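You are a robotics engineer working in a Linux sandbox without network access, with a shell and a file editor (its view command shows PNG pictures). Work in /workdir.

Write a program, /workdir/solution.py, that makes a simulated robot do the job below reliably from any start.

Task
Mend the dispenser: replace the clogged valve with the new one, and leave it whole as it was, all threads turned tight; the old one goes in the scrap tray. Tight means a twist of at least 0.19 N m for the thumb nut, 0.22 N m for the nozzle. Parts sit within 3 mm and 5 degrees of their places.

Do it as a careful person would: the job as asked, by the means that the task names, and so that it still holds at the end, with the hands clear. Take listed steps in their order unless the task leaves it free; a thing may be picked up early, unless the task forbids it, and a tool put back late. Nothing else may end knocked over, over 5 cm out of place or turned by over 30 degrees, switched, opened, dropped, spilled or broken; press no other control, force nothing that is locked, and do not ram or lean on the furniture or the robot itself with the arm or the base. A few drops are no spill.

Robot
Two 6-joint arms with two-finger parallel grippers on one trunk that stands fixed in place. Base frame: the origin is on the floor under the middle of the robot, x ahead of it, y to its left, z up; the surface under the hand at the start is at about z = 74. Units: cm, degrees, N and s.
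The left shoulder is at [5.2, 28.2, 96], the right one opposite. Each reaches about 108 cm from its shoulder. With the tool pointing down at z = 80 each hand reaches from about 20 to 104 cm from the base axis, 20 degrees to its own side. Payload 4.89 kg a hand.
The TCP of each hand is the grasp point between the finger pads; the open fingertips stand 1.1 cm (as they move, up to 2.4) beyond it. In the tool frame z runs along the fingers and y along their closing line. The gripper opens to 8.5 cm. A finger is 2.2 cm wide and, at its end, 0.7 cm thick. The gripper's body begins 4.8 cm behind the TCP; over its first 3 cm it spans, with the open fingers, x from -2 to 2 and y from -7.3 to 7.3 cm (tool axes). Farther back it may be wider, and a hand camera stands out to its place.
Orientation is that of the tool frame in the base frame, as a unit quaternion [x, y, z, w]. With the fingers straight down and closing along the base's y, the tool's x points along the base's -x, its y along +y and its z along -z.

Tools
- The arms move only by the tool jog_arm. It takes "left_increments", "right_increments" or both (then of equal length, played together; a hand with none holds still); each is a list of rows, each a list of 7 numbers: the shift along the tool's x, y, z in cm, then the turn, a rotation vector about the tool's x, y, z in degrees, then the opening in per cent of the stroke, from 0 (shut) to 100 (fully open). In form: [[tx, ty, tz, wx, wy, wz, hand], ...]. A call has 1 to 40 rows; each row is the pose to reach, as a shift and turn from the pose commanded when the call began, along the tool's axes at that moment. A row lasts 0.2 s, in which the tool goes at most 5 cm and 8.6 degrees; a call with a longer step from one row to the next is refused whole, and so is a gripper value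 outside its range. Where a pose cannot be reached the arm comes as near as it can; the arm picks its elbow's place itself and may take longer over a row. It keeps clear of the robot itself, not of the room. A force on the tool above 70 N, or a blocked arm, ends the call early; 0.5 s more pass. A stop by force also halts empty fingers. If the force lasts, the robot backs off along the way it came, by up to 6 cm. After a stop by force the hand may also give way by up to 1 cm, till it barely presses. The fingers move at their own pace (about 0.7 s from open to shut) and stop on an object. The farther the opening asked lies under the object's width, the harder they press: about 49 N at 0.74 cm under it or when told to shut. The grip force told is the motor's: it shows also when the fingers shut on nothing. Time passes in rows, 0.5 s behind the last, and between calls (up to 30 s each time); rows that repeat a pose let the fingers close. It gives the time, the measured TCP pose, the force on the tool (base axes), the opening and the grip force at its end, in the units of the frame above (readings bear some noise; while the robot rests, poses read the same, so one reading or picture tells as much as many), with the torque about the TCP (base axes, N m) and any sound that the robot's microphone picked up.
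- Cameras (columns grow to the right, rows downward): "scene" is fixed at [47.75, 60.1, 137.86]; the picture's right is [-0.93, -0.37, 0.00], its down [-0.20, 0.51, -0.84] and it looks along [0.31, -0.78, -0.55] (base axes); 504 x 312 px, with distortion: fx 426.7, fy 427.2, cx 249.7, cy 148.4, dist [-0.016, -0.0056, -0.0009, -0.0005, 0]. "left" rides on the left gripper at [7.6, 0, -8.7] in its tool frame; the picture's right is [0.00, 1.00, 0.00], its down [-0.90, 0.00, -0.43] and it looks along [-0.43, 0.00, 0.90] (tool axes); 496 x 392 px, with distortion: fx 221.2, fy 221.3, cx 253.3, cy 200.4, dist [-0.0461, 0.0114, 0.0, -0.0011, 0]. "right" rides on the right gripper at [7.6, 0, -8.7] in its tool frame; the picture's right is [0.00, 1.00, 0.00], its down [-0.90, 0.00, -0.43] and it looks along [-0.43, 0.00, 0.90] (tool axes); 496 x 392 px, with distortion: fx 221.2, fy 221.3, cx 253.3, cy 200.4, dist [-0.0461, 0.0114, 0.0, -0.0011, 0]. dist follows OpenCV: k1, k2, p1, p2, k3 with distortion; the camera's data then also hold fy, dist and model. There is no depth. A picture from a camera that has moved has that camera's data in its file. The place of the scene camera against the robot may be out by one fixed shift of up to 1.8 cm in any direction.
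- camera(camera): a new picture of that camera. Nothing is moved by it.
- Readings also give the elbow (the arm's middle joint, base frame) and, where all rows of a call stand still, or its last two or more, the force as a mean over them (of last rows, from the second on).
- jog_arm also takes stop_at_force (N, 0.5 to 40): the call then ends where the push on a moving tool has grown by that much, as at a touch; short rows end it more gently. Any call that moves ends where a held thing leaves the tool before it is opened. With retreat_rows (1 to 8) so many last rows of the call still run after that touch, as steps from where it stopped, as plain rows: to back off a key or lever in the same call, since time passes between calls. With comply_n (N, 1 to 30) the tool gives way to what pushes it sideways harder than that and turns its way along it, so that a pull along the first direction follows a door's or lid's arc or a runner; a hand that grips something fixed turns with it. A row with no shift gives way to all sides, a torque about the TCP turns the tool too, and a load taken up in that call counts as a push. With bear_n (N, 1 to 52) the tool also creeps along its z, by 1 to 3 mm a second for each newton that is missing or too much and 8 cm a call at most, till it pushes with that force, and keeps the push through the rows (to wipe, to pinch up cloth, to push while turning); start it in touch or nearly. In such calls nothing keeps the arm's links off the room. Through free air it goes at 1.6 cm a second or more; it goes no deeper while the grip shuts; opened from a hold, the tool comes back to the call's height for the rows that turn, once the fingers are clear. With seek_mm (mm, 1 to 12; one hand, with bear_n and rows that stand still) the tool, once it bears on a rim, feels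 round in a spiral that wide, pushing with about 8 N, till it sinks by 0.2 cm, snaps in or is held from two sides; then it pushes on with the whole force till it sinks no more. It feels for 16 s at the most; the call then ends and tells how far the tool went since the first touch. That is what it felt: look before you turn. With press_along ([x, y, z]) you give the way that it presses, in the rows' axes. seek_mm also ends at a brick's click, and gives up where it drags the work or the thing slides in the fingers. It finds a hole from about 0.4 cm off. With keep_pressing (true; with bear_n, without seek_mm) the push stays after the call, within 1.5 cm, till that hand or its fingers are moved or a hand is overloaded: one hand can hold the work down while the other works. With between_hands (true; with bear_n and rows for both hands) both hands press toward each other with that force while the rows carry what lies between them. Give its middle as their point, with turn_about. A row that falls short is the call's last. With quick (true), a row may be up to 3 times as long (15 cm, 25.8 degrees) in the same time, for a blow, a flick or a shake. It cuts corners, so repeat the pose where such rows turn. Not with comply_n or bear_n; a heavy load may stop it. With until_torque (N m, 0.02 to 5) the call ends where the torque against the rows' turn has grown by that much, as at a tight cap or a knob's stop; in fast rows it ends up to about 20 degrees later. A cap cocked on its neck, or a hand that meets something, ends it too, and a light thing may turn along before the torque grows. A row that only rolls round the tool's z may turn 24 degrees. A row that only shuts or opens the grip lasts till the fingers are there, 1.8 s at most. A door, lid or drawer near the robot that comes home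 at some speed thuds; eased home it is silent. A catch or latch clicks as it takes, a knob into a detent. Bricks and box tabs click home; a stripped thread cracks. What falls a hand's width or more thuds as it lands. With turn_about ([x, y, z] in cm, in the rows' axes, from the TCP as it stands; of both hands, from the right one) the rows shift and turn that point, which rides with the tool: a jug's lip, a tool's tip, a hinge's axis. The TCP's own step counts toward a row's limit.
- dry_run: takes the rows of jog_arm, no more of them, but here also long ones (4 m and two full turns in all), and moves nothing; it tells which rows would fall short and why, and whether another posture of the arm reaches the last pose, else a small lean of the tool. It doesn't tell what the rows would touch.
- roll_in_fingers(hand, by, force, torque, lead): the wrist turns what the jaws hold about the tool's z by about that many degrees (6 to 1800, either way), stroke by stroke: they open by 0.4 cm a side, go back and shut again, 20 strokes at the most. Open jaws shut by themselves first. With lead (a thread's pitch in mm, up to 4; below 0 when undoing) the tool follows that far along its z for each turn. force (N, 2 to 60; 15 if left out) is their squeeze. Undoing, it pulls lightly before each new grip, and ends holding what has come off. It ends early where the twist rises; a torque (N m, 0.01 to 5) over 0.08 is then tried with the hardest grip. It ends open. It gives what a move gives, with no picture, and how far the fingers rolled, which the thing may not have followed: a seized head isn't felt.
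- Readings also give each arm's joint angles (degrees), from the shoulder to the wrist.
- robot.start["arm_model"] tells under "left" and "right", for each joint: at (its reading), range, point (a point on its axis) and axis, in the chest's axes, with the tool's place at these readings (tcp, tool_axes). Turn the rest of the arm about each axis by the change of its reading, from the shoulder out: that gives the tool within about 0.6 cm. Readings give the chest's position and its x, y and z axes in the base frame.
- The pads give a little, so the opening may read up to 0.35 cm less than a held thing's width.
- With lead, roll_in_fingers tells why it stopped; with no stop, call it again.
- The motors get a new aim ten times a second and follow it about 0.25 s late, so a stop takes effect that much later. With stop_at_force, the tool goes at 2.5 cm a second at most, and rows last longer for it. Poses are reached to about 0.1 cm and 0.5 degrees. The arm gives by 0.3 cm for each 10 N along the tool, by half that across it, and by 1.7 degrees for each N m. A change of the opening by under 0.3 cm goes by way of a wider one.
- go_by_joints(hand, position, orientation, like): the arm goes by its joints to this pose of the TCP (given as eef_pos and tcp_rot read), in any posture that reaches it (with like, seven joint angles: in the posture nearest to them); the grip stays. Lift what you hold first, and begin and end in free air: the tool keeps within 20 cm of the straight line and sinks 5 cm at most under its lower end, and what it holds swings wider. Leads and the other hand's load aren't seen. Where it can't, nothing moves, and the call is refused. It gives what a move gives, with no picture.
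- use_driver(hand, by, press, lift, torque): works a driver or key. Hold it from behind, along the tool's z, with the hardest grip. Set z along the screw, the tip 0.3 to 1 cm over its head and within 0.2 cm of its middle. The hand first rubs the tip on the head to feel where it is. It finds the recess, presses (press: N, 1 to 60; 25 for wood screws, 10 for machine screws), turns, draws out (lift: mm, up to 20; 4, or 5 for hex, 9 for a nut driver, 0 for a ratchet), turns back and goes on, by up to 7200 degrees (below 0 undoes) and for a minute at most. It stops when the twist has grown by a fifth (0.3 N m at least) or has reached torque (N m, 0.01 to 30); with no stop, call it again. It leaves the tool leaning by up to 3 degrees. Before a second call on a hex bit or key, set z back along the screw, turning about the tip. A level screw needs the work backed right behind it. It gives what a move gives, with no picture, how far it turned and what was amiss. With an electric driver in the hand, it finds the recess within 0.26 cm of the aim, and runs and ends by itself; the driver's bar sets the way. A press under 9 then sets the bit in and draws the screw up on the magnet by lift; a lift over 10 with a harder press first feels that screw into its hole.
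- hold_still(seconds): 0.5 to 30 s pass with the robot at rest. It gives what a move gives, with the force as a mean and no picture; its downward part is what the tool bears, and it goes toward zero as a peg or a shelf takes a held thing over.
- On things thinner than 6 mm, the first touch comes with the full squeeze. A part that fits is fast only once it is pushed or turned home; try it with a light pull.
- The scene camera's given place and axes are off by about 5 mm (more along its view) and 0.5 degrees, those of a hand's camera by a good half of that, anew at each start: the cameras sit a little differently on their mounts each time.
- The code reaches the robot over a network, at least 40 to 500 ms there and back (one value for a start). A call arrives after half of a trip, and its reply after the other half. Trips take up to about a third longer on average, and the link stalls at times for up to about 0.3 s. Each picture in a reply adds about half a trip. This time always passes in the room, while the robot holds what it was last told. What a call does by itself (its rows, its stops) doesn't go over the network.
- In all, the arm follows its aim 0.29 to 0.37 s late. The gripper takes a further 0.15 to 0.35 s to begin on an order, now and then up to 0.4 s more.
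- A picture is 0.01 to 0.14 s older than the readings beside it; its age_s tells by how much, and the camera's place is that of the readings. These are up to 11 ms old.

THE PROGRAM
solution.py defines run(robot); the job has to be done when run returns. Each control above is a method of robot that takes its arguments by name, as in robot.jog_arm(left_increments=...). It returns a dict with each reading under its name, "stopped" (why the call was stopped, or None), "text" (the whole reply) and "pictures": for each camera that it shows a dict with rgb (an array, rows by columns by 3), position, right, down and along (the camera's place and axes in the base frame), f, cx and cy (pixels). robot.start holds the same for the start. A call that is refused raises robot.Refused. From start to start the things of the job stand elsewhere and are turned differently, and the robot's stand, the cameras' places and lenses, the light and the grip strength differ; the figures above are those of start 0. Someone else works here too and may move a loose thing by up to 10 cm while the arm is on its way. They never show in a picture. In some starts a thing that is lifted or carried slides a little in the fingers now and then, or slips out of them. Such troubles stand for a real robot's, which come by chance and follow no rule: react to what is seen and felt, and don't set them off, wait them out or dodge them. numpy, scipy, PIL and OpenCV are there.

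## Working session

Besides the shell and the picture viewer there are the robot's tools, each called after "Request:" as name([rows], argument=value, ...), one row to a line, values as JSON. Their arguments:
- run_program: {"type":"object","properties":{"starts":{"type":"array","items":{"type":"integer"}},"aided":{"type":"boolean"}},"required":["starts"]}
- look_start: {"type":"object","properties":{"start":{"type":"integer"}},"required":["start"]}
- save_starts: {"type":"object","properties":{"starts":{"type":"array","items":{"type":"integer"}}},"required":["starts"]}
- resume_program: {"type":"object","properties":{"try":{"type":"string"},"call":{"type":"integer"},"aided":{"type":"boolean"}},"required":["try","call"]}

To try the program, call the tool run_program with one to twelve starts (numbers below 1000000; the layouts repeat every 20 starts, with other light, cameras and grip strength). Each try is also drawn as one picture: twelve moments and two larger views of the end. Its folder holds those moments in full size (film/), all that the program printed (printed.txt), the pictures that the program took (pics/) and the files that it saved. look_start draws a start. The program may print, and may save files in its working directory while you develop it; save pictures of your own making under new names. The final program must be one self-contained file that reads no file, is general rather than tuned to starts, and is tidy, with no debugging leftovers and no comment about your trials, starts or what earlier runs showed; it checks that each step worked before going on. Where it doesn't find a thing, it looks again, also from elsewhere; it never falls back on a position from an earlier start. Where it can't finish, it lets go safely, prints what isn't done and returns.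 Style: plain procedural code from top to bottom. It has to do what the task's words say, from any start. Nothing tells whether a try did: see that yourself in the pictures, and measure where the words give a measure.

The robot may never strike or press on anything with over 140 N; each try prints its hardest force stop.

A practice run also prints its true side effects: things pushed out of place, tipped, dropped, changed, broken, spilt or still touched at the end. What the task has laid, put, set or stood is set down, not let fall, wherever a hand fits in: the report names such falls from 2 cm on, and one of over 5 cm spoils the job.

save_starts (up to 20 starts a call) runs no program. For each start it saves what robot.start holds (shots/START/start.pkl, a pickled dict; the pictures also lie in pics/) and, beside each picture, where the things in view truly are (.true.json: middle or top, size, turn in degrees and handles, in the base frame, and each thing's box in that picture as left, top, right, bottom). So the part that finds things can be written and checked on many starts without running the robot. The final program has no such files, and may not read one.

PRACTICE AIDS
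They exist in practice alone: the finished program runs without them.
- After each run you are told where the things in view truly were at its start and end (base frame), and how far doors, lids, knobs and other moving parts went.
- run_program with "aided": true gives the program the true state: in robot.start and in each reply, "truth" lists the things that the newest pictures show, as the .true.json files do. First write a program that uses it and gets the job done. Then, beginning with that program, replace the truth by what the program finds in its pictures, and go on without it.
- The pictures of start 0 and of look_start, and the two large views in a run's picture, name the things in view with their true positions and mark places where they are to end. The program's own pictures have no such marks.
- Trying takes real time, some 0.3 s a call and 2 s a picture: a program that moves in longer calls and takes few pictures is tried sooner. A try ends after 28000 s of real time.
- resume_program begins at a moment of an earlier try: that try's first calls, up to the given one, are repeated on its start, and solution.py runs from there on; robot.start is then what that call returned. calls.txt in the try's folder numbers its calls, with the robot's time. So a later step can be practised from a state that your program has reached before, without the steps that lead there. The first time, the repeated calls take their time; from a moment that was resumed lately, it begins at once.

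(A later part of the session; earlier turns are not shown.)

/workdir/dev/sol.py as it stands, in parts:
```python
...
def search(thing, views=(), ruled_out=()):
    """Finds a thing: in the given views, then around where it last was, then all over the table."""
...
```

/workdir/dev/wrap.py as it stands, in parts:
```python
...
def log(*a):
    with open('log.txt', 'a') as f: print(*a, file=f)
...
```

```bash
cd /workdir && sed -n 820,1200p dev/sol.py; cat dev/wrap.py; cat dev/drop.py; cat dev/mk.sh
```

```text
def rolled(yaw, z, pace=23):
    """Aims that roll the hand on the spot to that yaw and height."""
    goal = np.array([*job.aim[:2], z, yaw, 0])
    return list(np.linspace(job.aim, goal, int(np.ceil(abs(yaw - job.aim[3]) / pace + 0.01)) + 1)[1:])


def regrip(part, yaw, z, squeeze):
    """Lets go of a part that is on its thread, rolls to that yaw and takes hold again."""
    way = rolled(yaw, z)
    aims = [job.aim] * 2 + way + way[-1:] * 4
    play(aims, [part.width + 1] * (len(aims) - 2) + [max(0, part.width - squeeze)] * 2)


def turn(part, yaw, pace=23, **options):
    """Turns the part along its thread to that yaw, and tells if the torque stopped it."""
    return play(rolled(yaw, job.aim[2] + part.pitch * (yaw - job.aim[3]) / 360, pace), **options)


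def comes_free():
    """Tells by a light pull whether the part is off its thread."""
    z = tcp()[2]
    play([job.aim + 0.15 * UP] + [job.aim + 0.3 * UP] * 4)
    return job.now['left_wrist_force'][2] > -3 and tcp()[2] - z > 0.15


def unscrew(part):
    z = job.aim[2]
    end = z + home_pose(part, part.thread - 0.05)[2] - part.pose[2]
    for stroke in range(12):
        if comes_free():
            set_fingers(0)
            return
        regrip(part, roll_limit(-1), min(z + 0.92 * stroke * part.pitch, end), 0.8 if stroke else OPEN)
        turn(part, roll_limit(1))
    raise Mishap('it does not come off its thread')


def start_thread(part):
    """Turns the held part back, then forward with a light push, until a pull shows that the thread has taken."""
    z = job.aim[2]
    for attempt in range(3):
        play(rolled(roll_limit(1), z))
        play(rolled(job.aim[3], z - 0.1 * (attempt + 1)))
        turn(part, roll_limit(-1), until_torque=0.15)
        play(rolled(job.aim[3], z - 0.1 - part.pitch))
        if not comes_free():
            return
    raise Mishap('its thread does not take')


def tighten(part, z):
    """Runs the part down with a light grip, then turns it slowly with the hardest grip until it has its twist."""
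    for _ in range(12):
        regrip(part, roll_limit(1), z, 0.6)
        if turn(part, roll_limit(-1), until_torque=0.1):
            for _ in range(2):
                regrip(part, max(job.aim[3], roll_limit(-1) + 60), z, OPEN)
                if turn(part, job.aim[3] - 59, 1.5, until_torque=part.twist):
                    return
    part.doubtful = True
    raise Mishap('it does not get tight')


# ---------------------------------------------------------------- picking and placing

def choose_grip(part, yaw):
    """The best grip that has room: its aim, the span between the fingers, their opening and the lean to set it down with.

    A part that has toppled is best taken so that leaning the hand stands it up again. Where there is no room
    for a proper grip, any grip will do to take the part to a bare place first.
    """
    azimuth, tilt = part.pose[3:]
    frame, leans = attitude(part.pose), np.arange(-30, 31, 5)
    centre = part.pose[:3]
    point = centre + frame[:, 2] * (part.grip - part.height / 2)
    top = max((centre + frame[:, 2] * (height - part.height / 2))[2] for height in part.band)
    around, along = yaw + np.arange(0, 360, 15), [azimuth, azimuth + 180]
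    if not part.round:
        ways = [(point + shift * frame[:, 0], part.width, along, leans, False, 25 * abs(shift)) for shift in (0, 3, -3, 6, -6)]
    elif is_upright(part):
        ways = [(point, part.width, around, leans, False, 0)]
    else:
        lying = tilt < 172
        ways = [(point, part.width, around if not lying else along, leans, False, 100)]
        if lying:
            ways.append((centre, part.height, [azimuth + 90, azimuth - 90], leans, False, 150))
        if part is not job.old_valve:
            ways.append((point, part.width, around if not lying else along[1:], (-30, -25, -20, -15), True, 0))
    grips = []
    for point, span, yaws, leans, righting, cost in ways:
        aims = aims_at(point, [0, 0, tip_length(span) - 0.85], yaws, leans)
        costs = cost + abs(aims[:, 4] + 20 * righting) + abs(aims[:, 3] - yaw) / 30
        spare = top + point[2] - centre[2] - (frame[2, 2] * (part.grip - part.height / 2) if span == part.width else 0)
        spare = min(spare - 0.3 - (point[2] - 0.85), 1.2)
        for slack, extra in ((1.6, 0), (0.7, 20)):
            total, aim = roomiest(aims, costs + extra, hand_points(span + slack, span), spare, part)
            if aim is not None:
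                lean = min(70, aim[4] + tilt) if righting else aim[4]
                if not part.round:
                    lean -= tilt * np.cos(np.radians(aim[3] - azimuth))
                grips.append((total, SimpleNamespace(aim=aim, span=span, opening=span + slack, lean=lean, proper=cost == 0)))
    if not grips:
        raise Mishap('there is no room to take hold of it')
    return min(grips, key=lambda grip: grip[0])[1]


def pick(part):
    """Takes the part from where it is, off its thread and pin if it is on them."""
    on_pin = is_on_pin(part)
    yaw = job.aim[3] if part.pitch or part.name == 'diffuser' else job.heading - 180
    grip = choose_grip(part, yaw)
    if not part.fitted:
        travel(grip.aim + 7 * UP, OPEN)
        view = look()
        if not on_pin and not confirm(part, view):
            raise Mishap('it is not where it was')
        if on_pin:
            part.pose[:2] = part.home
        grip = choose_grip(part, grip.aim[3])
    travel(grip.aim, grip.opening)
    if feel(grip.aim[2], 5, 0.45):
        raise Mishap('the fingers met something')
    set_fingers(0)
    if abs(job.now['left_finger_gap'] - grip.span) > 0.35:
        set_fingers(grip.opening)
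        raise Mishap('the fingers did not close on it')
    part.fitted = False
    part.span, part.lean = grip.span, grip.lean
    part.offset = (part.pose[:3] - grip.aim[:3]) @ tool_frame(grip.aim)
    part.body = (surface(part, part.pose) - grip.aim[:3]) @ tool_frame(grip.aim)
    part.steady, part.doubtful = is_upright(part) and not part.doubtful, False
    part.ready = part is job.old_valve or part.steady and grip.proper and abs(grip.lean) < (16 if part is job.new_valve else 3)
    if on_pin and part.pitch:
        unscrew(part)
    job.held = part
    if on_pin and feel(job.table + part.pin + 0.3 + part.offset[2] + part.height / 2, 10, 0.45):
        let_go()
        raise Mishap('it does not come off its pin')


def lower_and_release(part, aim):
    """Carries the part over the aim, lowers it until it is borne, and opens the fingers."""
    travel(aim + 2 * UP)
    if not feel(aim[2] - 1.5, 3) or tcp()[2] > aim[2] + 1:
        raise Mishap('it did not meet its support where it should')
    place = tcp() + tool_axes() @ part.offset
    part.pose = np.array([*place[:2], job.table + part.height / 2, job.aim[3], 0])
    let_go()


def set_aside(part):
    """Sets the held part down on a bare place, upright if the grip allows."""
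    steep = abs(part.lean) > 32
    plate = rectangle(job.plate_spot, (17, 5.5), job.heading) if job.plate.fitted else None
    points = np.vstack([hand_points(part.span), hand_points(part.span + 1.2)])
    for spot in free_spots(tcp(), 5.5 if part.steady else 6.5, 0 if part.round else 12, plate):
        yaws = job.aim[3] + np.arange(0, 360, 15) if part.round else [job.heading, job.heading + 180]
        if steep:
            yaws = bearing(spot) + np.array([90, 80, 70, 60])
        aims = aims_at(np.array([*spot, job.table]), part.offset, yaws, [part.lean])
        if len(aims):
            aims[:, 2] = lowest(np.full(GRID.shape[:2], job.table), aims, points)
        cost, aim = roomiest(aims, abs(aims[:, 3] - (yaws[0] if steep else job.aim[3])) / 30, points, 0.15)
        if cost < 30:
            job.bad_spots.append(spot)
            lower_and_release(part, aim)
            job.bad_spots.pop()
            part.lost = not part.steady or not confirm(part, peer(part.pose[:3], job.aim[3], 14))
            return
    raise Unfinished(f'there is no room to set the {part.name} down')


def is_tray_in_place():
    return confirm(job.tray, peer(job.tray.pose[:3], bearing(job.tray.pose), 17))


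def scrap(part):
    """Sets the held valve down in the tray, where the tray is seen to be now."""
    if not is_tray_in_place():
        set_aside(part)
        search(job.tray)
        return
    floor = np.array([*job.tray.pose[:2], job.table + 0.4])
    aims = aims_at(floor, part.offset, job.aim[3] + np.arange(0, 360, 15), part.lean + np.arange(-25, 26, 5))
    points = np.vstack([hand_points(part.span), hand_points(part.span + 1.2)])
    if len(aims):
        aims[:, 2] = lowest(np.full(GRID.shape[:2], floor[2]), aims, points)
    aim = roomiest(aims, abs(aims[:, 3] - job.aim[3]) / 30 + abs(aims[:, 4] - part.lean), points, 0.15)[1]
    if aim is None:
        raise Unfinished('the scrap tray is out of reach')
    lower_and_release(part, aim)
    part.lost = True


def fit(part):
    """Puts the held part onto its pin or into its socket, and tightens it if it has a thread."""
    goal = home_pose(part, part.thread)
    across = [job.heading - 180, job.heading]
    yaws = job.aim[3] + np.arange(0, 360, 15) if part.seat == NUT['seat'] else across
    aims = aims_at(goal, part.offset, yaws, [part.lean if part is job.new_valve else 0])
    if not len(aims):
        part.ready = False
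        return
    aim = aims[abs(aims[:, 3] - job.aim[3]).argmin()]
    travel(aim)
    for attempt in range(4):
        if not feel(aim[2] - 1, 5):
            raise Mishap('it did not meet its seat')
        if tcp()[2] < aim[2] + (0.75 if attempt or not part.pitch else 0.45):
            break
        play([job.aim] * 2, bear_n=6, seek_mm=4)
        play([job.aim + 0.2 * UP])
    else:
        raise Mishap('it does not go onto its place')
    part.pose = goal
    if part.pitch:
        start_thread(part)
        job.held = None
        tighten(part, aim[2] - part.thread + 0.15)
    job.held = None
    set_fingers(part.span + 1.2)
    part.pose = home_pose(part)
    part.fitted = is_seated(part)
    part.lost = not part.fitted


def is_aside(part):
    return is_upright(part) and part.pose[2] - part.height / 2 < job.table + 0.3 and apart(part.pose, job.centre) > 6


def is_scrapped(part):
    if not is_tray_in_place():
        search(job.tray)
    inside = (part.pose[:3] - job.tray.pose[:3]) @ attitude(job.tray.pose)
    return bool(np.all(abs(inside) < [4.8, 3.8, 1.6]))


def is_fitted(part):
    return part.fitted


def bring(part, place, arrived):
    """Picks and places the part until it is seen to have arrived, and finds it again whenever it gets away."""
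    trouble, misses = 'it would not stay', []
    for _ in range(20):
        try:
            if job.held:
                set_aside(part)
            elif part.lost:
                search(part, ruled_out=[pose for pose in misses if sum(apart(pose, other) < 1 for other in misses) > 2])
            elif arrived(part):
                return
            else:
                pick(part)
                if part.ready:
                    place(part)
        except Mishap as mishap:
            trouble = mishap
            if not job.held:
                misses += [] if part.pose is None else [part.pose]
                part.lost, part.fitted = True, False
                job.now = job.robot.hold_still(seconds=1.5)
    raise Unfinished(f'the {part.name} could not be handled: {trouble}')


# ---------------------------------------------------------------- the job

def begin(robot):
    vars(job).clear()
    job.robot, job.now, job.held, job.gap = robot, robot.start, None, OPEN
    job.aim, job.frame = measured_aim(), tool_axes()
    joints = np.array(robot.start['arm_model']['left']['point']) @ robot.start['chest axes'] + robot.start['chest position']
    job.base, job.shoulder = joints[:2]
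    job.table, job.mount, job.shift, job.cast, job.centre = 74.0, np.zeros(6), np.zeros(3), None, None
    job.bare, job.backdrop = np.zeros(GRID.shape[:2], bool), np.zeros(GRID.shape[:2], np.float32)
    job.parts = [new_thing(kind) for kind in (NOZZLE, DIFFUSER, NUT, NUT, PLATE, OLD_VALVE, NEW_VALVE)]
    job.plate, job.old_valve, job.new_valve = job.parts[4:]
    job.tray, job.kept_valves, job.bad_spots = new_thing(TRAY), [], []


def clear_right_arm():
    start = job.robot.start
    shift = (np.array([42, -58, 115]) - start['right_eef_pos']) @ Rotation.from_quat(start['right_tcp_rot']).as_matrix()
    shares = np.linspace(0, 1, int(np.linalg.norm(shift) / 3) + 2)[1:]
    job.now = job.robot.jog_arm(right_increments=[[*map(float, shift * share), 0, 0, 0, 100] for share in shares])


def note_dispenser():
    for part, at in zip(job.parts, (0, 0, STUD_AT, -STUD_AT, 0)):
        part.home, part.fitted = on_axis(at), True
        part.pose = home_pose(part)
    job.kept_valves = [on_axis(at) for at in (-SOCKET_AT, SOCKET_AT)]


def take_stock():
    clear_right_arm()
    views = survey()
    map_table(views)
    note_dispenser()
    touch_table()
    calibrate()
    note_dispenser()
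    search(job.tray, views)
    search(job.new_valve, views)
    job.plate_spot = free_spots(job.centre, 5.5, 12)[0]


def take_apart():
    for part in job.parts[:5]:
        bring(part, set_aside, is_aside)


def scrap_old_valve():
    at = find_clogged_socket()
    job.old_valve.home = job.new_valve.home = on_axis(at)
    job.old_valve.pose, job.old_valve.fitted = home_pose(job.old_valve), True
    job.kept_valves = [on_axis(-at)]
    bring(job.old_valve, scrap, is_scrapped)


def put_together():
    for part in [job.new_valve, *job.parts[4::-1]]:
        bring(part, fit, is_fitted)


def withdraw():
    """Sets down what the hand still holds, and lifts the open hand clear."""
    if job.held:
        try:
            set_aside(job.held)
        except (Mishap, Unfinished, job.robot.Refused):
            if job.held:
                feel(job.table, 3)
                let_go()
    glide([np.array([*job.aim[:2], max(job.aim[2], job.table + 24), *job.aim[3:]])])
    set_fingers(OPEN)


def run(robot):
    begin(robot)
    steps = [(take_stock, 'finding the things'), (take_apart, 'taking the dispenser apart'),
             (scrap_old_valve, 'putting the clogged valve in the scrap tray'),
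             (put_together, 'fitting the new valve and putting the dispenser together')]
    try:
        while steps:
            steps[0][0]()
            steps.pop(0)
        print('The valve is replaced, and the dispenser is whole and tight.')
    except (Mishap, Unfinished, robot.Refused) as trouble:
        print(f'Stopped, since {trouble}. Not done: {"; ".join(text for _, text in steps)}.')
    try:
        withdraw()
    except (Mishap, robot.Refused) as trouble:
        print(f'The hand could not be lifted clear: {trouble}.')


# ======== practice wrapper
import pickle, sys, time, traceback
np.set_printoptions(suppress=True, precision=2, linewidth=200)
dbg = SimpleNamespace(limit=9, n=0, truth=[], last={}, t0=time.time())
def log(*a):
    with open('log.txt', 'a') as f: print(*a, file=f)
def where():
    f, names = sys._getframe(2), []
    while f and f.f_code.co_name != 'run':
        if f.f_code.co_name not in ('play', 'traced', '<listcomp>', '<genexpr>', 'call', '_play', 'fall'): names.append(f.f_code.co_name)
        f = f.f_back
    names = [n for n in names if n not in ('bring', 'take_stock', 'take_apart', 'put_together', 'scrap_old_valve', '_run', 'glide')]
    return '<'.join(names[:3])
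def true_of(name, near):
    c = [t for t in dbg.truth if t['name'] == name]
    return min(c, key=lambda t: np.linalg.norm(np.array(t['centre']) - near[:3])) if c else None
def short(t): return t and '%s %s y%s t%s' % (t['name'], t['centre'], t['yaw'], t['tilt'])
class Proxy:
    def __init__(s, r): s.r, s.start, s.Refused = r, r.start, r.Refused
    def __getattr__(s, name):
        def call(**kw):
            r = getattr(s.r, name)(**kw); dbg.n += 1; dbg.truth = r.get('truth', [])
            if name == 'camera':
                state = {k: v for k, v in vars(job).items() if k in ('table', 'mount', 'shift', 'cast', 'centre', 'heading')}
                pickle.dump(dict(pic=r['pictures']['left'], truth=dbg.truth, tcp=tcp(), axes=tool_axes(), held=bool(job.held), state=state, poses=[p.pose for p in job.parts] + [job.tray.pose]),
                            open('s%03d_%s.pkl' % (dbg.n, where().replace('<', '-').replace('_', '')), 'wb'))
                log(dbg.n, 'PIC', where())
            elif 'left_eef_pos' in r:
                p = np.array(r['left_eef_pos']); a = Rotation.from_quat(r['left_tcp_rot']).as_matrix(); j = r['left_joint angles']; e = ''
                if job.held:
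                    t = true_of(job.held.name, p)
                    if t: e = 'INHAND %s t%s' % (a.T @ (np.array(t['centre']) - p) - job.held.offset, t['tilt'])
                extra = [l[:110] for l in r['text'].split('\n') if l and not l.startswith(('left_', 'right_', 't:', 'chest', 'left joints', 'right joints', 'stopped'))]
                log(dbg.n, where(), r['t'], p, 'y%.0f l%.0f j7 %.0f' % (angle_of(a[:, 1]) - 90, np.degrees(np.arctan2(a[2, 0], -a[2, 2])), j[6]), 'F', r['left_wrist_force'], 'T', r['left_ft_torque'][2], 'g', r['left_finger_gap'],
                    (r['stopped'] or '').replace('stopped in ', 'STOP ').replace('(left hand)', '')[:50], extra or '', e)
            for t in dbg.truth:
                if t['name'] in ('scrap tray', 'leaflet', 'water valve') or 'plug' in t['name']:
                    c = np.array(t['centre'])
                    if t['name'] in dbg.last and np.linalg.norm(c - dbg.last[t['name']]) > .15: log('   MOVED', short(t), dbg.last[t['name']])
                    dbg.last[t['name']] = c
            return r
        return call
def trace(name, show):
    inner = globals()[name]
    def traced(*a, **k):
        out = inner(*a, **k); text = show(out, *a)
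        if text: log('   ' + text)
        return out
    globals()[name] = traced
def _mishap(s, text):
    Exception.__init__(s, text); log('   MISHAP', text); dbg.mishaps = getattr(dbg, 'mishaps', 0) + 1
    if dbg.mishaps == dbg.limit: raise Unfinished('too many mishaps for practice')
Mishap.__init__ = _mishap
Unfinished.__init__ = lambda s, text: (Exception.__init__(s, text), log('   UNFINISHED', text))[0]
trace('identify', lambda o, views, th, g: 'IDENT %s %s %.2f | %s' % (th.name, o[0], o[1], short(true_of(th.name, o[0]))))
_examine = examine
def examine(th, g):
    pickle.dump(dict(name=th.name, guess=g, home=th.home), open('g%03d.pkl' % dbg.n, 'wb')); return _examine(th, g)
_refine = refine
def refine(*a):
    dbg.fit = _refine(*a); return dbg.fit
trace('likely_poses', lambda o, v, th, p: 'LIKELY %s %s' % (th.name, ' '.join('%.2f%s' % (val, q.round(0).astype(int)) for val, q in o[:3])))
trace('confirm', lambda o, th, v: 'CONFIRM %s %s %s %.2f | %s' % (o, th.name, th.pose, dbg.fit[1], short(true_of(th.name, th.pose))))
trace('is_seated', lambda o, th: 'SEATED %s %s dz %.2f %.2f | %s' % (o, th.name, dbg.fit[0][2] - th.pose[2], dbg.fit[1], short(true_of(th.name, th.pose))))
trace('choose_grip', lambda o, th, y: 'GRIP %s %s open %.1f down %.0f %s' % (th.name, o.aim, o.opening, o.lean, o.proper))
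trace('calibrate', lambda o: 'CALIB table %.2f mount %s %s D %s %.2f | %s' % (job.table, job.mount[:3], np.degrees(job.mount[3:]), job.centre, job.heading, short(true_of('nozzle', np.r_[job.centre, 85]))))
trace('tighten', lambda o, th, z: 'TIGHT %s' % short(true_of(th.name, th.pose)))
_run = run
def run(robot):
    try: _run(Proxy(robot))
    except Exception: log('   CRASH', traceback.format_exc()); print(traceback.format_exc()[-600:])
    log('   END real %.0f cpu %.0f' % (time.time() - dbg.t0, time.process_time()))

# ======== practice: parts are let fall in mid-carry
dbg.limit, dbg.drops, dbg.rng = 16, {}, None
_glide, _feel, _unscrew, _tighten = glide, feel, unscrew, tighten
def due():
    if not job.held: return False
    if dbg.rng is None: dbg.rng = np.random.default_rng(int(job.mount[0] * 1e6) % 99991 + SEED)
    name = job.held.name
    return sum(dbg.drops.values()) < MOST and dbg.drops.get(id(job.held), 0) < 2 and dbg.rng.random() < ODDS.get(name, 0)
def fall(aims, k):
    part = job.held; dbg.drops[id(part)] = dbg.drops.get(id(part), 0) + 1; job.held = None
    aims = list(aims[:k + 3]); aims += aims[-1:] * 3
    _play(aims, [job.gap if i < k else min(OPEN, part.span + 2) for i in range(len(aims))])
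    part.pose[:2] = tcp()[:2]; log('   DROP', part.name, tcp())
    raise Mishap('it slipped out of the fingers')
_play = play
def play(aims, gaps=None, **options):
    caller = sys._getframe(1).f_code.co_name, sys._getframe(2).f_code.co_name
    if (caller[0] == 'glide' or caller == ('feel', 'pick')) and due() and (caller[0] == 'glide' or dbg.rng.random() < 0.4):
        fall(np.array(aims), int(dbg.rng.integers(0, max(1, len(aims) - 3))))
    return _play(aims, gaps, **options)
#!/bin/bash
cd /workdir; cat dev/sol.py dev/wrap.py "$@" > solution.py; python3 -m py_compile solution.py && echo ok
```

View /workdir/start0/pics/000_scene.png

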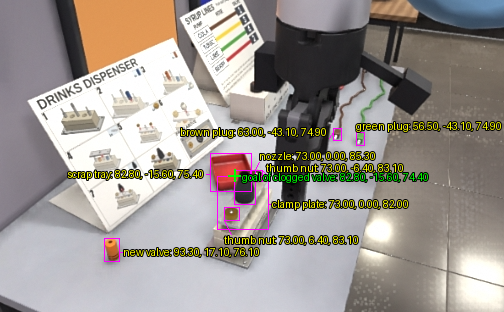

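```bash
cd /workdir && ls runs | tail -30; cat dev/ev.sh; cat dev/off.py; ls dev; grep -l -i crack runs/*/log.txt | head; ls runs/020_start100 | head -20
```

```text
015_start1
016_start4
017_start0
017_start6
018_start0
018_start12
019_start0
019_start1
019_start12
019_start14
019_start16
019_start17
019_start18
019_start19
019_start3
019_start5
019_start7
019_start9
020_start100
020_start101
020_start102
020_start103
020_start104
020_start105
020_start106
020_start107
020_start108
020_start109
020_start110
020_start111
#!/bin/bash
# events of runs
for s in "$@"; do echo == $s; grep -E "DROP|MISHAP|IDENT|UNFIN|MOVED|CRASH|SEATED False|GRIP.*(False|down [1-9][0-9])" runs/$s/log.txt | grep -v -E "IDENT scrap tray" | sed -E 's/ +/ /g; s/\[ /[/g; s/([0-9]\.[0-9])[0-9]([] ] ?[-0-9])/\1\2/g; s/\| [a-z ]+/| /; s/MISHAP it slipped out of the fingers/slip/' | cut -c1-120; done
import sys,pickle,glob,time; sys.path.insert(0,'dev')
from sol import *
import sol
np.set_printoptions(suppress=True,precision=2,linewidth=200)
START=pickle.load(open('shots/0/start.pkl','rb'))
def fresh(d=None):
    begin(SimpleNamespace(start=START))
    if d:
        M=pickle.load(open('dev/mounts.pkl','rb'))[d]; job.mount,job.cast,job.shift=M[0][:6],M[1],M[2]
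def load(f,held=None):
    D=pickle.load(open(f,'rb')); job.held=held; v=prepare(D['pic']); job.held=None; v.truth=D['truth']; v.tcp=D['tcp']; v.axes=D['axes']; v.f=f
    seen,plain=plain_cells(v); job.bare[seen]=plain[seen]; return v
def tr(v,name): return [t for t in v.truth if t['name']==name]
def mapimg():
    h=heights()-job.table
    im=np.dstack([job.bare*120+40*(job.inland>0)]*3).astype(np.uint8)
    im[h>0]=cv2.applyColorMap((h*9).clip(0,255).astype(np.uint8),cv2.COLORMAP_JET)[h>0]
    return im
def turn(im): return np.ascontiguousarray(im.transpose(1,0,2)[::-1,::-1])
def sheet(ims,cols,out='/tmp/m.png'):
    ims=list(ims)
    while len(ims)%cols: ims.append(ims[0]*0)
    cv2.imwrite(out,np.vstack([np.hstack(ims[i:i+cols]) for i in range(0,len(ims),cols)]))
def load2(f):
    D=pickle.load(open(f,'rb')); vars(job).update(D['state'])
    job.held=D['held'] or None; v=prepare(D['pic']); job.held=None; v.truth=D['truth']; v.tcp=D['tcp']; v.axes=D['axes']; v.f=f; v.poses=D['poses']
    seen,plain=plain_cells(v); job.bare[seen]=plain[seen]; return v
def restore(v):
    note_dispenser()
    for p,q in zip(job.parts+[job.tray],v.poses): p.pose=None if q is None else q.copy()
a1.py
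a2.py
base.py
col.py
drop.py
e1.py
e10.py
e11.py
e2.py
e3.py
e4.py
e5.py
e6.py
e7.py
e8.py
e9.py
ev.sh
lg.sh
mk.sh
mont.py
mounts.pkl
o1.py
o2.py
o3.py
o4.py
o5.py
o6.py
o7.py
o8.py
off.py
ov.py
pk.py
sab.py
slides.py
sol.py
sol_019.py
st.py
t1.py
t2.py
t3.py
t4.py
vis.py
wrap.py
calls.txt
film
film.png
g018.pkl
g024.pkl
g049.pkl
g065.pkl
g078.pkl
g081.pkl
g084.pkl
g090.pkl
g097.pkl
g176.pkl
g203.pkl
g224.pkl
g251.pkl
g276.pkl
g289.pkl
g368.pkl
g383.pkl
```

```bash
cd /workdir && python3 - <<'E'
import re,glob
for d in ['019_start17','020_start101','020_start102','020_start105']:
    L=open(f'runs/{d}/log.txt').read().split('\n')
    for i,l in enumerate(L):
        if 'MISHAP it slipped' in l and 'DROP' not in L[i-1]:
            print('==',d)
            for x in L[max(0,i-8):i+1]: print(x[:230])
E
```

```text
== 019_start17
129 travel<pick 342.6 [52.96 28.16 83.87] y-270 l-20 j7 101 F [0.5, 0.4, 0.2] g 8.54   
130 PIC look<pick
   CONFIRM True diffuser [ 53.01  28.48  75.49 271.33  90.2 ] | diffuser [53.0, 28.5, 75.4] y0.0 t90
   GRIP diffuser [ 53.02  28.11  76.91  91.33 -20.  ] open 4.4 down 70 True
131 travel<pick 344.9 [53.01 28.16 83.42] y-269 l-20 j7 102 F [0.4, 0.3, -0.4] g 4.42   
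132 feel<pick 348.6 [53.1  28.15 76.93] y-268 l-20 j7 103 F [-0.3, -0.2, -0.4] g 4.42   
133 set_fingers<pick 350.6 [53.09 28.14 76.92] y-268 l-20 j7 103 F [0.6, -0.2, 0.7] g 2.69   
134 travel<lower_and_release<set_aside 356.9 [55.58 20.96 80.65] y-53 l49 j7 -24 F [0.1, 0.4, -0.3] g 0.0 STOP row 28 : the held thing left the tool; the co  INHAND [-4.59  1.45  1.42] t90
   MISHAP it slipped out of the fingers
== 020_start101
147 travel<pick 428.1 [54.22  0.04 83.8 ] y31 l-20 j7 65 F [0.6, 0.7, 0.3] T -0.03 g 8.53   
148 PIC look<pick
   CONFIRM True thumb nut [ 54.64   0.24  74.78 -50.05 180.  ] 1.14 | thumb nut [54.7, 0.3, 74.7] y62.0 t180
   GRIP thumb nut [ 54.18  -0.02  76.72  30.62 -20.  ] open 4.2 down 70 True
149 travel<pick 430.5 [54.14 -0.06 83.47] y31 l-20 j7 65 F [0.2, 0.2, -0.2] T 0.0 g 4.17   
150 feel<pick 434.1 [54.16 -0.13 76.65] y31 l-20 j7 65 F [-0.2, -1.5, 0.2] T 0.0 g 4.17   
151 set_fingers<pick 435.9 [54.15 -0.13 76.65] y31 l-20 j7 65 F [-0.5, 0.9, 0.1] T 0.02 g 2.6   
152 travel<lower_and_release<set_aside 439.5 [55.4   6.33 78.13] y56 l15 j7 72 F [0.5, 0.8, 0.1] T 0.0 g 0.0 STOP row 12 : the held thing left the tool; the co  INHAND [ 2.07 -0.98  2.14] t180
   MISHAP it slipped out of the fingers
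== 020_start102
382 travel<pick 1052.7 [76.11 33.33 83.73] y-127 l-20 j7 -138 F [0.3, -0.3, 0.6] T 0.02 g 8.53   
383 PIC look<pick
   CONFIRM True new valve [74.99 31.96 75.07 52.71 90.  ] 1.03 | new valve [75.0, 32.0, 75.1] y-37.0 t90
   GRIP new valve [  76.04   33.34   76.7  -127.29  -20.  ] open 3.8 down 70 True
384 travel<pick 1055.2 [76.02 33.28 83.52] y-127 l-20 j7 -138 F [0.3, 0.7, 0.0] T -0.01 g 3.83   
385 feel<pick 1059.2 [76.03 33.38 76.65] y-127 l-20 j7 -138 F [0.1, 0.3, 0.1] T -0.01 g 3.83   
386 set_fingers<pick 1061.2 [76.04 33.37 76.67] y-127 l-20 j7 -138 F [0.9, -0.5, -0.2] T 0.01 g 2.18   
387 travel<lower_and_release<set_aside 1067.7 [78.44 28.01 79.29] y18 l15 j7 16 F [-0.3, -0.4, 0.2] T -0.01 g 0.0 STOP row 26 : the held thing left the tool; the co  INHAND [-0.49  0.88  1.8 ] t90
   MISHAP it slipped out of the fingers
== 020_start105
329 travel<pick 997.4 [68.74  3.69 84.27] y-0 l-15 j7 22 F [-0.8, -0.9, 0.7] T -0.02 g 8.49   
330 PIC look<pick
   CONFIRM True diffuser [ 68.43   3.38  74.93 178.64 180.  ] 0.77 | diffuser [69.1, 3.7, 74.9] y-76.0 t180
   GRIP diffuser [ 68.04   3.39  77.29  -0.13 -15.  ] open 4.4 down 70 True
331 travel<pick 1000.2 [67.98  3.37 83.37] y-0 l-15 j7 22 F [-0.9, 0.6, 0.2] T 0.04 g 4.41   
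332 feel<pick 1003.9 [68.06  3.39 77.3 ] y-0 l-15 j7 22 F [0.0, -0.2, -0.2] T -0.01 g 4.41   
333 set_fingers<pick 1005.8 [68.04  3.38 77.28] y0 l-15 j7 23 F [-1.4, 0.6, -0.3] T 0.01 g 2.75   
334 travel<lower_and_release<set_aside 1009.0 [68.03  3.43 83.99] y0 l-15 j7 23 F [0.1, 0.0, 0.1] T -0.01 g 0.0 STOP row 8 : the held thing left the tool; the com  INHAND [ 0.93 -0.07  6.71] t180
   MISHAP it slipped out of the fingers
```

```bash
cd /workdir && grep -h -E "start_thread" runs/020_start10[0-3]/log.txt | cut -c1-200 | head -70
```

```text
313 start_thread<fit 826.6 [72.96 -6.37 85.53] y-221 l-0 j7 166 F [-0.8, -0.5, -3.4] T -0.29 g 2.59   INHAND [ 0.06  0.   -0.11] t0
314 start_thread<fit 827.5 [73.  -6.4 85.6] y-220 l-0 j7 166 F [-0.7, 0.3, -0.9] T -0.03 g 2.59   INHAND [ 0.01  0.01 -0.14] t0
315 turn<start_thread<fit 831.3 [72.95 -6.41 85.43] y-193 l-0 j7 -166 F [-0.1, -0.3, -3.7] T 0.03 g 2.59   INHAND [ 0.05 -0.02 -0.21] t0
316 start_thread<fit 832.2 [72.95 -6.41 85.43] y-193 l-0 j7 -166 F [-0.3, 1.3, -2.8] T 0.01 g 2.59   INHAND [ 0.05 -0.02 -0.21] t0
317 comes_free<start_thread<fit 833.9 [72.95 -6.41 85.43] y-193 l-0 j7 -166 F [-0.8, -0.9, -8.4] T 0.0 g 2.59   INHAND [ 0.05 -0.02 -0.21] t0
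342 start_thread<fit 928.6 [73.01  6.39 85.51] y-212 l0 j7 166 F [0.7, -0.3, -3.3] T -0.15 g 2.51   INHAND [-0.01 -0.01 -0.13] t0
343 start_thread<fit 929.5 [73.01  6.39 85.51] y-212 l0 j7 166 F [-0.8, -0.1, -0.5] T -0.02 g 2.51   INHAND [-0.01 -0.01 -0.13] t0
344 turn<start_thread<fit 933.4 [73.02  6.39 85.42] y-184 l0 j7 -166 F [0.0, -0.5, -0.2] T 0.0 g 2.51   INHAND [-0.02 -0.01 -0.22] t0
345 start_thread<fit 934.3 [73.02  6.39 85.42] y-184 l0 j7 -166 F [0.5, -0.5, 0.7] T -0.01 g 2.51   INHAND [-0.02 -0.01 -0.22] t0
346 comes_free<start_thread<fit 936.0 [73.02  6.39 85.42] y-184 l0 j7 -166 F [-0.2, -0.7, -9.7] T 0.02 g 2.51   INHAND [-0.02 -0.01 -0.22] t0
284 start_thread<fit 749.8 [73.02 -1.4  85.53] y-218 l-0 j7 166 F [-1.8, 0.9, -0.9] T -0.22 g 2.56   INHAND [-0.01  0.01 -0.11] t0
285 start_thread<fit 750.6 [73.02 -1.4  85.53] y-218 l-0 j7 166 F [-0.5, -0.2, 0.1] T -0.1 g 2.56   INHAND [-0.01  0.01 -0.11] t0
286 turn<start_thread<fit 754.3 [73.06 -1.39 85.43] y-189 l0 j7 -166 F [1.1, -0.6, 0.4] T 0.01 g 2.56   INHAND [-0.06  0.02 -0.21] t0
287 start_thread<fit 755.1 [73.06 -1.39 85.43] y-189 l0 j7 -166 F [-0.7, -0.3, -0.6] T -0.01 g 2.56   INHAND [-0.06  0.02 -0.21] t0
288 comes_free<start_thread<fit 756.7 [73.06 -1.39 85.43] y-189 l-0 j7 -166 F [-0.4, -0.2, -6.0] T 0.01 g 2.56   INHAND [-0.05  0.02 -0.21] t0
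346 start_thread<fit 925.5 [72.95 11.48 85.64] y-208 l0 j7 166 F [-0.1, 0.2, 0.1] T 0.01 g 2.5   INHAND [ 0.07  0.05 -0.1 ] t0
347 start_thread<fit 926.4 [72.96 11.48 85.61] y-208 l0 j7 166 F [-0.7, 0.4, 0.7] T 0.02 g 2.5   INHAND [ 0.07  0.06 -0.13] t0
348 turn<start_thread<fit 930.1 [72.92 11.43 85.46] y-180 l0 j7 -166 F [-1.5, 0.6, 2.0] T 0.04 g 2.5   INHAND [ 0.08  0.03 -0.18] t0
349 start_thread<fit 930.9 [72.92 11.43 85.46] y-180 l-0 j7 -166 F [-3.6, -0.7, 2.8] T -0.03 g 2.5   INHAND [ 0.08  0.03 -0.18] t0
350 comes_free<start_thread<fit 932.6 [72.92 11.43 85.46] y-180 l-0 j7 -166 F [-0.5, -2.7, -3.2] T -0.02 g 2.5   INHAND [ 0.08  0.03 -0.18] t0
411 start_thread<fit 1105.4 [73.    5.01 85.41] y-213 l0 j7 166 F [1.1, 0.4, -0.2] T -0.51 g 4.0   INHAND [0.01 0.01 0.07] t0
412 start_thread<fit 1106.2 [73.01  5.01 85.41] y-213 l0 j7 166 F [-0.1, 0.8, 2.4] T -0.53 g 4.0   INHAND [-0.    0.01  0.07] t0
413 turn<start_thread<fit 1109.9 [73.03  5.03 85.24] y-184 l0 j7 -165 F [1.4, 1.5, 2.4] T 0.0 g 4.0   INHAND [-0.03  0.03 -0.  ] t0
414 start_thread<fit 1110.7 [73.03  5.03 85.24] y-184 l0 j7 -165 F [0.4, -2.4, 2.2] T -0.04 g 4.0   INHAND [-0.03  0.03  0.  ] t0
415 comes_free<start_thread<fit 1112.4 [73.03  5.03 85.24] y-184 l0 j7 -165 F [0.8, 2.7, -1.1] T 0.04 g 4.0   INHAND [-0.03  0.03  0.  ] t0
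440 start_thread<fit 1203.8 [67.99  3.6  85.51] y-215 l0 j7 166 F [0.2, 0.3, -3.7] T -0.11 g 2.52   INHAND [ 0.01 -0.01 -0.13] t0
441 start_thread<fit 1204.7 [67.97  3.64 85.54] y-215 l0 j7 166 F [0.5, -0.7, -0.3] T -0.01 g 2.52   INHAND [ 0.05  0.01 -0.2 ] t0
442 turn<start_thread<fit 1208.4 [67.99  3.59 85.41] y-187 l0 j7 -166 F [-0.3, -0.3, 0.0] T 0.02 g 2.52   INHAND [ 0.01 -0.01 -0.23] t0
443 start_thread<fit 1209.4 [67.99  3.59 85.41] y-187 l0 j7 -166 F [0.5, -0.6, -0.7] T 0.01 g 2.52   INHAND [ 0.01 -0.01 -0.23] t0
444 comes_free<start_thread<fit 1211.1 [67.99  3.59 85.41] y-187 l0 j7 -166 F [-0.5, -1.1, -8.6] T 0.07 g 2.52   INHAND [ 0.01 -0.01 -0.23] t0
472 start_thread<fit 1313.0 [68.   16.41 85.7 ] y-205 l0 j7 166 F [-0.2, 0.2, 0.5] T 0.01 g 2.51   INHAND [-0.    0.01  0.06] t0
473 start_thread<fit 1313.9 [68.  16.4 85.7] y-205 l0 j7 166 F [0.2, 0.6, 0.0] T 0.0 g 2.51   INHAND [-0.01 -0.    0.06] t0
474 turn<start_thread<fit 1317.6 [68.03 16.4  85.57] y-177 l0 j7 -166 F [-0.6, 1.3, 3.5] T 0.02 g 2.51   INHAND [-0.03 -0.   -0.07] t0
475 start_thread<fit 1318.6 [68.03 16.4  85.57] y-177 l0 j7 -166 F [0.5, -0.4, 3.8] T 0.01 g 2.51   INHAND [-0.03 -0.   -0.07] t0
476 comes_free<start_thread<fit 1320.3 [68.03 16.4  85.57] y-177 l0 j7 -166 F [0.9, 0.5, -7.2] T -0.03 g 2.51   INHAND [-0.03  0.   -0.07] t0
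514 start_thread<fit 1445.9 [68.05  9.97 85.32] y-210 l-0 j7 167 F [-2.7, -2.2, 0.1] T -0.11 g 3.93   INHAND [-0.06 -0.   -0.02] t0
515 start_thread<fit 1446.8 [68.05  9.97 85.32] y-209 l-0 j7 167 F [-3.4, -0.7, 1.9] T -0.09 g 3.93   INHAND [-0.06 -0.   -0.02] t0
516 turn<start_thread<fit 1450.6 [68.05  9.98 85.16] y-181 l0 j7 -165 F [-3.5, -1.5, 2.0] T 0.0 g 3.93   INHAND [-0.05 -0.02 -0.08] t0
517 start_thread<fit 1451.5 [68.05  9.97 85.16] y-181 l0 j7 -165 F [-0.1, 1.2, 2.9] T 0.05 g 3.93   INHAND [-0.05 -0.03 -0.08] t0
518 comes_free<start_thread<fit 1453.2 [68.06  9.98 85.16] y-181 l-0 j7 -165 F [-2.2, -1.1, -5.4] T 0.04 g 3.93   INHAND [-0.06 -0.02 -0.08] t0
187 start_thread<fit 551.8 [72.99 -6.36 85.9 ] y-221 l0 j7 165 F [-0.1, 0.1, -0.3] T -0.54 g 2.57   INHAND [0.03 0.02 0.06] t0
188 start_thread<fit 552.8 [72.98 -6.36 85.9 ] y-220 l0 j7 166 F [-1.1, 1.0, 2.4] T -0.45 g 2.57   INHAND [0.04 0.01 0.06] t0
189 turn<start_thread<fit 556.6 [73.   -6.37 85.8 ] y-192 l0 j7 -165 F [0.6, 0.0, 2.2] T 0.04 g 2.57   INHAND [ 0.01  0.03 -0.04] t0
190 start_thread<fit 557.6 [73.   -6.37 85.8 ] y-192 l0 j7 -165 F [0.6, -0.5, 3.1] T 0.03 g 2.57   INHAND [ 0.01  0.03 -0.04] t0
191 comes_free<start_thread<fit 559.4 [73.   -6.37 85.8 ] y-192 l0 j7 -165 F [-0.4, -0.3, -5.5] T -0.01 g 2.57   INHAND [ 0.01  0.03 -0.04] t0
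229 start_thread<fit 693.9 [73.14  6.39 85.07] y-212 l0 j7 166 F [1.9, -8.2, -0.5] T -0.01 g 2.52   INHAND [-0.18 -0.03 -0.07] t180
230 start_thread<fit 694.9 [73.15  6.4  85.07] y-211 l0 j7 166 F [2.4, -7.7, 0.6] T 0.03 g 2.52   INHAND [-0.19 -0.01 -0.07] t180
231 turn<start_thread<fit 698.7 [73.21  6.49 85.01] y-183 l0 j7 -166 F [3.0, -5.9, 3.4] T 0.04 g 2.52   INHAND [-0.21 -0.   -0.13] t180
232 start_thread<fit 699.9 [73.21  6.49 85.01] y-184 l0 j7 -166 F [2.2, -6.8, 2.7] T 0.0 g 2.52   INHAND [-0.21 -0.   -0.13] t180
233 comes_free<start_thread<fit 701.7 [73.2   6.49 85.02] y-184 l0 j7 -166 F [2.3, -6.6, -2.2] T 0.03 g 2.52   INHAND [-0.2  -0.   -0.12] t180
```

```bash
cd /workdir && python3 - <<'E'
import re,glob,collections
C=collections.Counter()
for d in sorted(glob.glob('runs/0[012]*_start*')):
    try: L=open(f'{d}/log.txt').read().split('\n')
    except: continue
    if int(d[5:8])<9: continue
    grip=None;n=0
    for i,l in enumerate(L):
        if 'GRIP' in l: grip=l
        if 'set_fingers<pick' in l and grip:
            kind='right' if re.search(r'down [3-9]\d',grip) else 'norm'; C[kind]+=1;n+=1
        if 'MISHAP it slipped' in l and 'DROP' not in L[i-1]:
            C[kind+'slip']+=1; print(d,n,kind,grip[8:22],L[i-1][:175])
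print(C)
E
```

```text
runs/019_start17 8 right diffuser [ 53. 134 travel<lower_and_release<set_aside 356.9 [55.58 20.96 80.65] y-53 l49 j7 -24 F [0.1, 0.4, -0.3] g 0.0 STOP row 28 : the held thing left the tool; the co  INHAND [-4.59  1.
runs/019_start9 9 norm thumb nut [ 56 174 travel<fit 553.0 [65.52 -8.97 87.63] y0 l-0 j7 31 F [0.1, -0.6, 0.7] g 0.03 STOP row 11 : the held thing left the tool; the co  INHAND [ 4.42  1.98 10.99] t180
runs/019_start9 19 norm thumb nut [67. 433 travel<fit 1444.5 [67.94 -6.3  87.97] y11 l-0 j7 39 F [0.7, 0.2, -0.6] g 0.0 STOP row 5 : the held thing left the tool; the com  INHAND [-0.03 -0.1   2.93] t0
runs/020_start100 13 norm clamp plate [  273 travel<fit 727.1 [67.98 -2.39 88.84] y-90 l-0 j7 -65 F [0.3, 0.0, -0.4] T 0.0 g 0.02 STOP row 12 : the held thing left the tool; the co  INHAND [-3.68 -7.97 12.56] t180
runs/020_start101 6 right thumb nut [ 54 152 travel<lower_and_release<set_aside 439.5 [55.4   6.33 78.13] y56 l15 j7 72 F [0.5, 0.8, 0.1] T 0.0 g 0.0 STOP row 12 : the held thing left the tool; the co  INHAND [ 2.07 
runs/020_start102 12 right new valve [  7 387 travel<lower_and_release<set_aside 1067.7 [78.44 28.01 79.29] y18 l15 j7 16 F [-0.3, -0.4, 0.2] T -0.01 g 0.0 STOP row 26 : the held thing left the tool; the co  INHAND [-
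runs/020_start103 13 norm thumb nut [72. 308 travel<lower_and_release<set_aside 945.5 [72.95 -6.42 87.64] y33 l0 j7 60 F [0.3, 0.6, 0.2] T -0.03 g 0.0 STOP row 5 : the held thing left the tool; the com ['stops so far
runs/020_start103 14 right thumb nut [ 72 323 travel<lower_and_release<set_aside 976.4 [72.62 -6.54 87.97] y33 l-20 j7 64 F [1.2, -1.0, 0.0] T 0.0 g 0.03 STOP row 5 : the held thing left the tool; the com ['stops so f
runs/020_start103 15 right thumb nut [ 72 338 travel<lower_and_release<set_aside 1007.2 [72.51 -6.57 88.15] y33 l-19 j7 64 F [0.3, -0.4, 0.3] T 0.08 g 0.0 STOP row 5 : the held thing left the tool; the com ['stops so 
runs/020_start103 16 norm thumb nut [72. 353 travel<fit 1038.1 [73.05 -6.24 88.16] y33 l-0 j7 60 F [0.0, 0.2, -1.2] T -0.01 g 0.0 STOP row 5 : the held thing left the tool; the com ['stops so far: 1, the hardest at 7
runs/020_start103 17 norm thumb nut [72. 368 travel<fit 1068.0 [73.01 -6.19 87.97] y33 l-0 j7 60 F [-0.6, 0.2, -0.2] T -0.01 g 0.04 STOP row 5 : the held thing left the tool; the com ['stops so far: 1, the hardest at
runs/020_start105 16 right diffuser [ 68. 334 travel<lower_and_release<set_aside 1009.0 [68.03  3.43 83.99] y0 l-15 j7 23 F [0.1, 0.0, 0.1] T -0.01 g 0.0 STOP row 8 : the held thing left the tool; the com  INHAND [ 0.
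runs/020_start109 14 norm thumb nut [ 58 288 travel<fit 883.1 [67.81  6.45 87.82] y-0 l-0 j7 19 F [-0.2, -0.8, 0.0] T 0.01 g 0.02 STOP row 17 : the held thing left the tool; the co  INHAND [ -0.24 -12.83   2.83] t0
runs/020_start109 15 norm thumb nut [67. 303 travel<fit 914.7 [68.   -6.09 86.6 ] y31 l0 j7 59 F [-0.6, 1.0, 5.0] T -0.01 g 0.02 STOP row 6 : the force on the tool passed its limi ['stops so far: 1, the hardest at 74
Counter({'norm': 293, 'right': 38, 'normslip': 8, 'rightslip': 6})
```

```bash
cd /workdir && dev/ev.sh 020_start103 | head -40; cat dev/o5.py; cat dev/o4.py
```

```text
== 020_start103
 IDENT new valve [72.4 14.6 76.0 -128.5 0. ] 1.26 | [72.5, 14.7, 76.1] y-50.0 t0
 DROP thumb nut [75.1 9.35 87.28]
 slip
 IDENT thumb nut [76.1 9.6 74.9 -132.2 0. ] 1.02 | [76.1, 9.6, 75.3] y156.0 t180
 DROP clogged valve [74.9 -18.8 91.16]
 slip
 IDENT clogged valve [77.6 -19.1 75.5 17.1 90. ] 0.72 | [77.7, -19.1, 75.5] y-73.0 t90
 MISHAP it does not get tight
 IDENT thumb nut [72.8 -4.1 85.1 242.8 90. ] 0.35 | [73.0, -6.4, 83.1] y-83.0 t0
 IDENT thumb nut [74.2 -11.6 75.1 265.5 90. ] 0.11 | [73.0, -6.4, 83.1] y-83.0 t0
 IDENT thumb nut [75.1 -9.5 75.5 70.4 90. ] 0.12 | [73.0, -6.4, 83.1] y-83.0 t0
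 IDENT thumb nut [72.9 -6.3 83.1 249.2 0.1 ] 1.25 | [73.0, -6.4, 83.1] y-83.0 t0
 DROP thumb nut [72.9 -6.2 87.87]
 slip
 IDENT thumb nut [73. -6.3 83.1 207.0 0.69] 1.21 | [73.0, -6.4, 83.1] y-83.0 t0
 MISHAP the hand met something on its way
 slip
 IDENT thumb nut [72.9 -6.3 83.6 323.6 178.7] 0.86 | [73.0, -6.4, 83.1] y-83.0 t0
 GRIP thumb nut [72.5 -6.6 85.1 33.2 -20. ] open 4.2 down 70 True
 GRIP thumb nut [72.5 -6.6 85.1 33.2 -20. ] open 4.2 down 70 True
 slip
 IDENT thumb nut [72.9 -6.3 83.6 323.6 178.0] 0.85 | [73.0, -6.4, 83.1] y-83.0 t0
 GRIP thumb nut [72.5 -6.6 85.1 33.1 -20. ] open 4.2 down 70 True
 GRIP thumb nut [72.5 -6.6 85.1 33.1 -20. ] open 4.2 down 70 True
 slip
 IDENT thumb nut [73.0 -6.3 83.1 191.1 1.73] 1.21 | [73.0, -6.4, 83.1] y-83.0 t0
 slip
 IDENT thumb nut [73. -6.3 83.1 191.9 0.74] 1.20 | [73.0, -6.4, 83.1] y-83.0 t0
 slip
 IDENT thumb nut [72.9 -6.3 83.1 247.0 0.73] 1.19 | [73.0, -6.4, 83.1] y-83.0 t0
 UNFINISHED the thumb nut could not be handled: it slipped out of the fingers
# examine pairs: value for each rest tilt with z tied
from off import *
sol.CREASE=float(sys.argv[1]); pat=sys.argv[2] if len(sys.argv)>2 else '019'
for d in sorted(glob.glob('runs/%s_start*'%pat)):
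    fresh(); fs=[f for f in sorted(glob.glob(d+'/s*.pkl')) if 'examine' in f]; seenp=set()
    for f1,f2 in zip(fs[::2],fs[1::2]):
        vs=[load2(f1),load2(f2)]; v=vs[1]; restore(v)
        aim=v.tcp+v.axes[:,2]*9
        T=[t for t in v.truth if 'centre' in t and any(t['name']==p.name for p in job.parts)]
        if not T: continue
        t=min(T,key=lambda t:np.linalg.norm(np.cross(np.array(t['centre'])-v.tcp,v.axes[:,2])))
        if np.linalg.norm(np.cross(np.array(t['centre'])-v.tcp,v.axes[:,2]))>2 or 'valve' in t['name']: continue
        th=[p for p in job.parts if p.name==t['name']][0]; key=(th.name,tuple(np.round(t['centre']).tolist()),t['tilt'])
        if key in seenp: continue
        seenp.add(key); out=[]
        foot=t['foot_top_z'][0]; foot=job.table if foot<74.25 else foot
        for tilt in th.rests:
            turns=np.arange(0,360,20) if th.round and tilt%180 else [0]
            seeds=[[*t['centre'][:2],foot+rest_height(th,tilt),t['yaw']+a,tilt] for a in turns]
            p=refine(vs,th,np.array(seeds),play_of(th,tilt,0.5))[0]
            p,val=refine(vs,th,p,play_of(th,tilt,0.12,0.03)/[1,1,1,2,1]+[0,0,0,0,2*(tilt%180>0)])
            out.append((val,tilt,p))
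        b=max(out,key=lambda o:o[0]); sec=sorted(o[0] for o in out)[-2] if len(out)>1 else 0
        print('%-9s t%3d %s %s foot %.1f'%(th.name[:9],t['tilt'],d[-2:],f1.split('/')[-1][:4],foot),'OK ' if abs(b[1]-t['tilt'])<8 else 'BAD','%.2f margin %.2f'%(b[0],b[0]-sec),' '.join('%d:%.2f'%(o[1],o[0]) for o in out),'err %.2f az %.0f'%(np.linalg.norm(b[2][:3]-t['centre']),wrapped(b[2][3]-t['yaw'])),flush=True)
# recall of proposals in search views
from off import *
import importlib
MODE=sys.argv[1]
def edge_match(views, thing, poses, soft=False):
    total = length = visible = 0
    for view in views:
        pixels, du, dv, weight = seen_edges(view, thing, poses)
        square = du * du + dv * dv + 1e-9
        c, s = (dv * dv - du * du) / square, -2 * du * dv / square
        found = sample(view.soft_edges if soft else view.edges, pixels)
        lobes = np.maximum(0, np.stack([c, s, -c, -s])) ** 2 * (weight * np.sqrt(square))
        total = total + (lobes * (found[..., 0] * c + found[..., 1] * s)).sum(2)
        length = length + lobes.sum(2)
        visible = visible + (lobes * found[..., 2]).sum(2)
    length = np.maximum(visible, 0.8 * length)
    overall = total.sum(0) / length.sum(0)
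    each = (total + 0.03 * total.sum(0)) / (length + 0.03 * length.sum(0))
    if MODE=='old': return overall
    if MODE=='mean': return each.mean(0)
    if MODE=='min': return each.min(0)
    if MODE=='half': return (each.mean(0)+each.min(0))/2
sol.edge_match=edge_match
res={}
for d in sorted(glob.glob('runs/019_start*')):
    fresh(); fs=sorted(glob.glob(d+'/s*.pkl')); vs=[load2(f) for f in fs if 'survey' in f]
    c=pickle.load(open(fs[len(vs)+1],'rb'))['state']; job.centre,job.heading=c['centre'],c['heading']
    if d.endswith('t7'): continue
    map_table(vs); seenp=set()
    for f in fs:
        if 'peer-search' not in f: continue
        v=load2(f); restore(v)
        for k,th in enumerate(job.parts+[job.tray]):
            if th.pose is None and (k!=5 or job.new_valve.pose is not None and job.plate.pose[2]<76): break
        else: continue
        others=[p.pose for p in job.parts if p is not th and p.name==th.name and p.pose is not None]
        T=[t for t in tr(v,th.name) if all(apart(np.array(t['centre']),o)>1 for o in others)]
        if not T: continue
        t=T[0]; key=(th.name,tuple(np.round(t['centre']).tolist()))
        if key in seenp: continue
        seenp.add(key)
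        region=(job.inland>0)&(job.backdrop<4)&(apart(GRID,job.centre)<37)
        t0=time.time()
        poses=scattered_poses(v,th,region,heights(but=th),th.rests)
        for o in others: poses=poses[np.linalg.norm(poses[:,:3]-o[:3],axis=1)>1.8]
        L=likely_poses(v,th,poses)
        good=[(i,val,p) for i,(val,p) in enumerate(L) if np.linalg.norm(p[:3]-t['centre'])<1.5]; bad=[(val,p) for val,p in L if np.linalg.norm(p[:3]-t['centre'])>=1.5]
        print(d[-7:],f.split('/')[-1][:4],'%-13s t%3d'%(th.name,t['tilt']),'rank %d %.2f t%3d'%(good[0][0],good[0][1],good[0][2][4]) if good else 'MISSED         ','| false %.2f %s'%(bad[0][0],bad[0][1].round()) if bad else '','%.1fs'%(time.time()-t0),flush=True)
```

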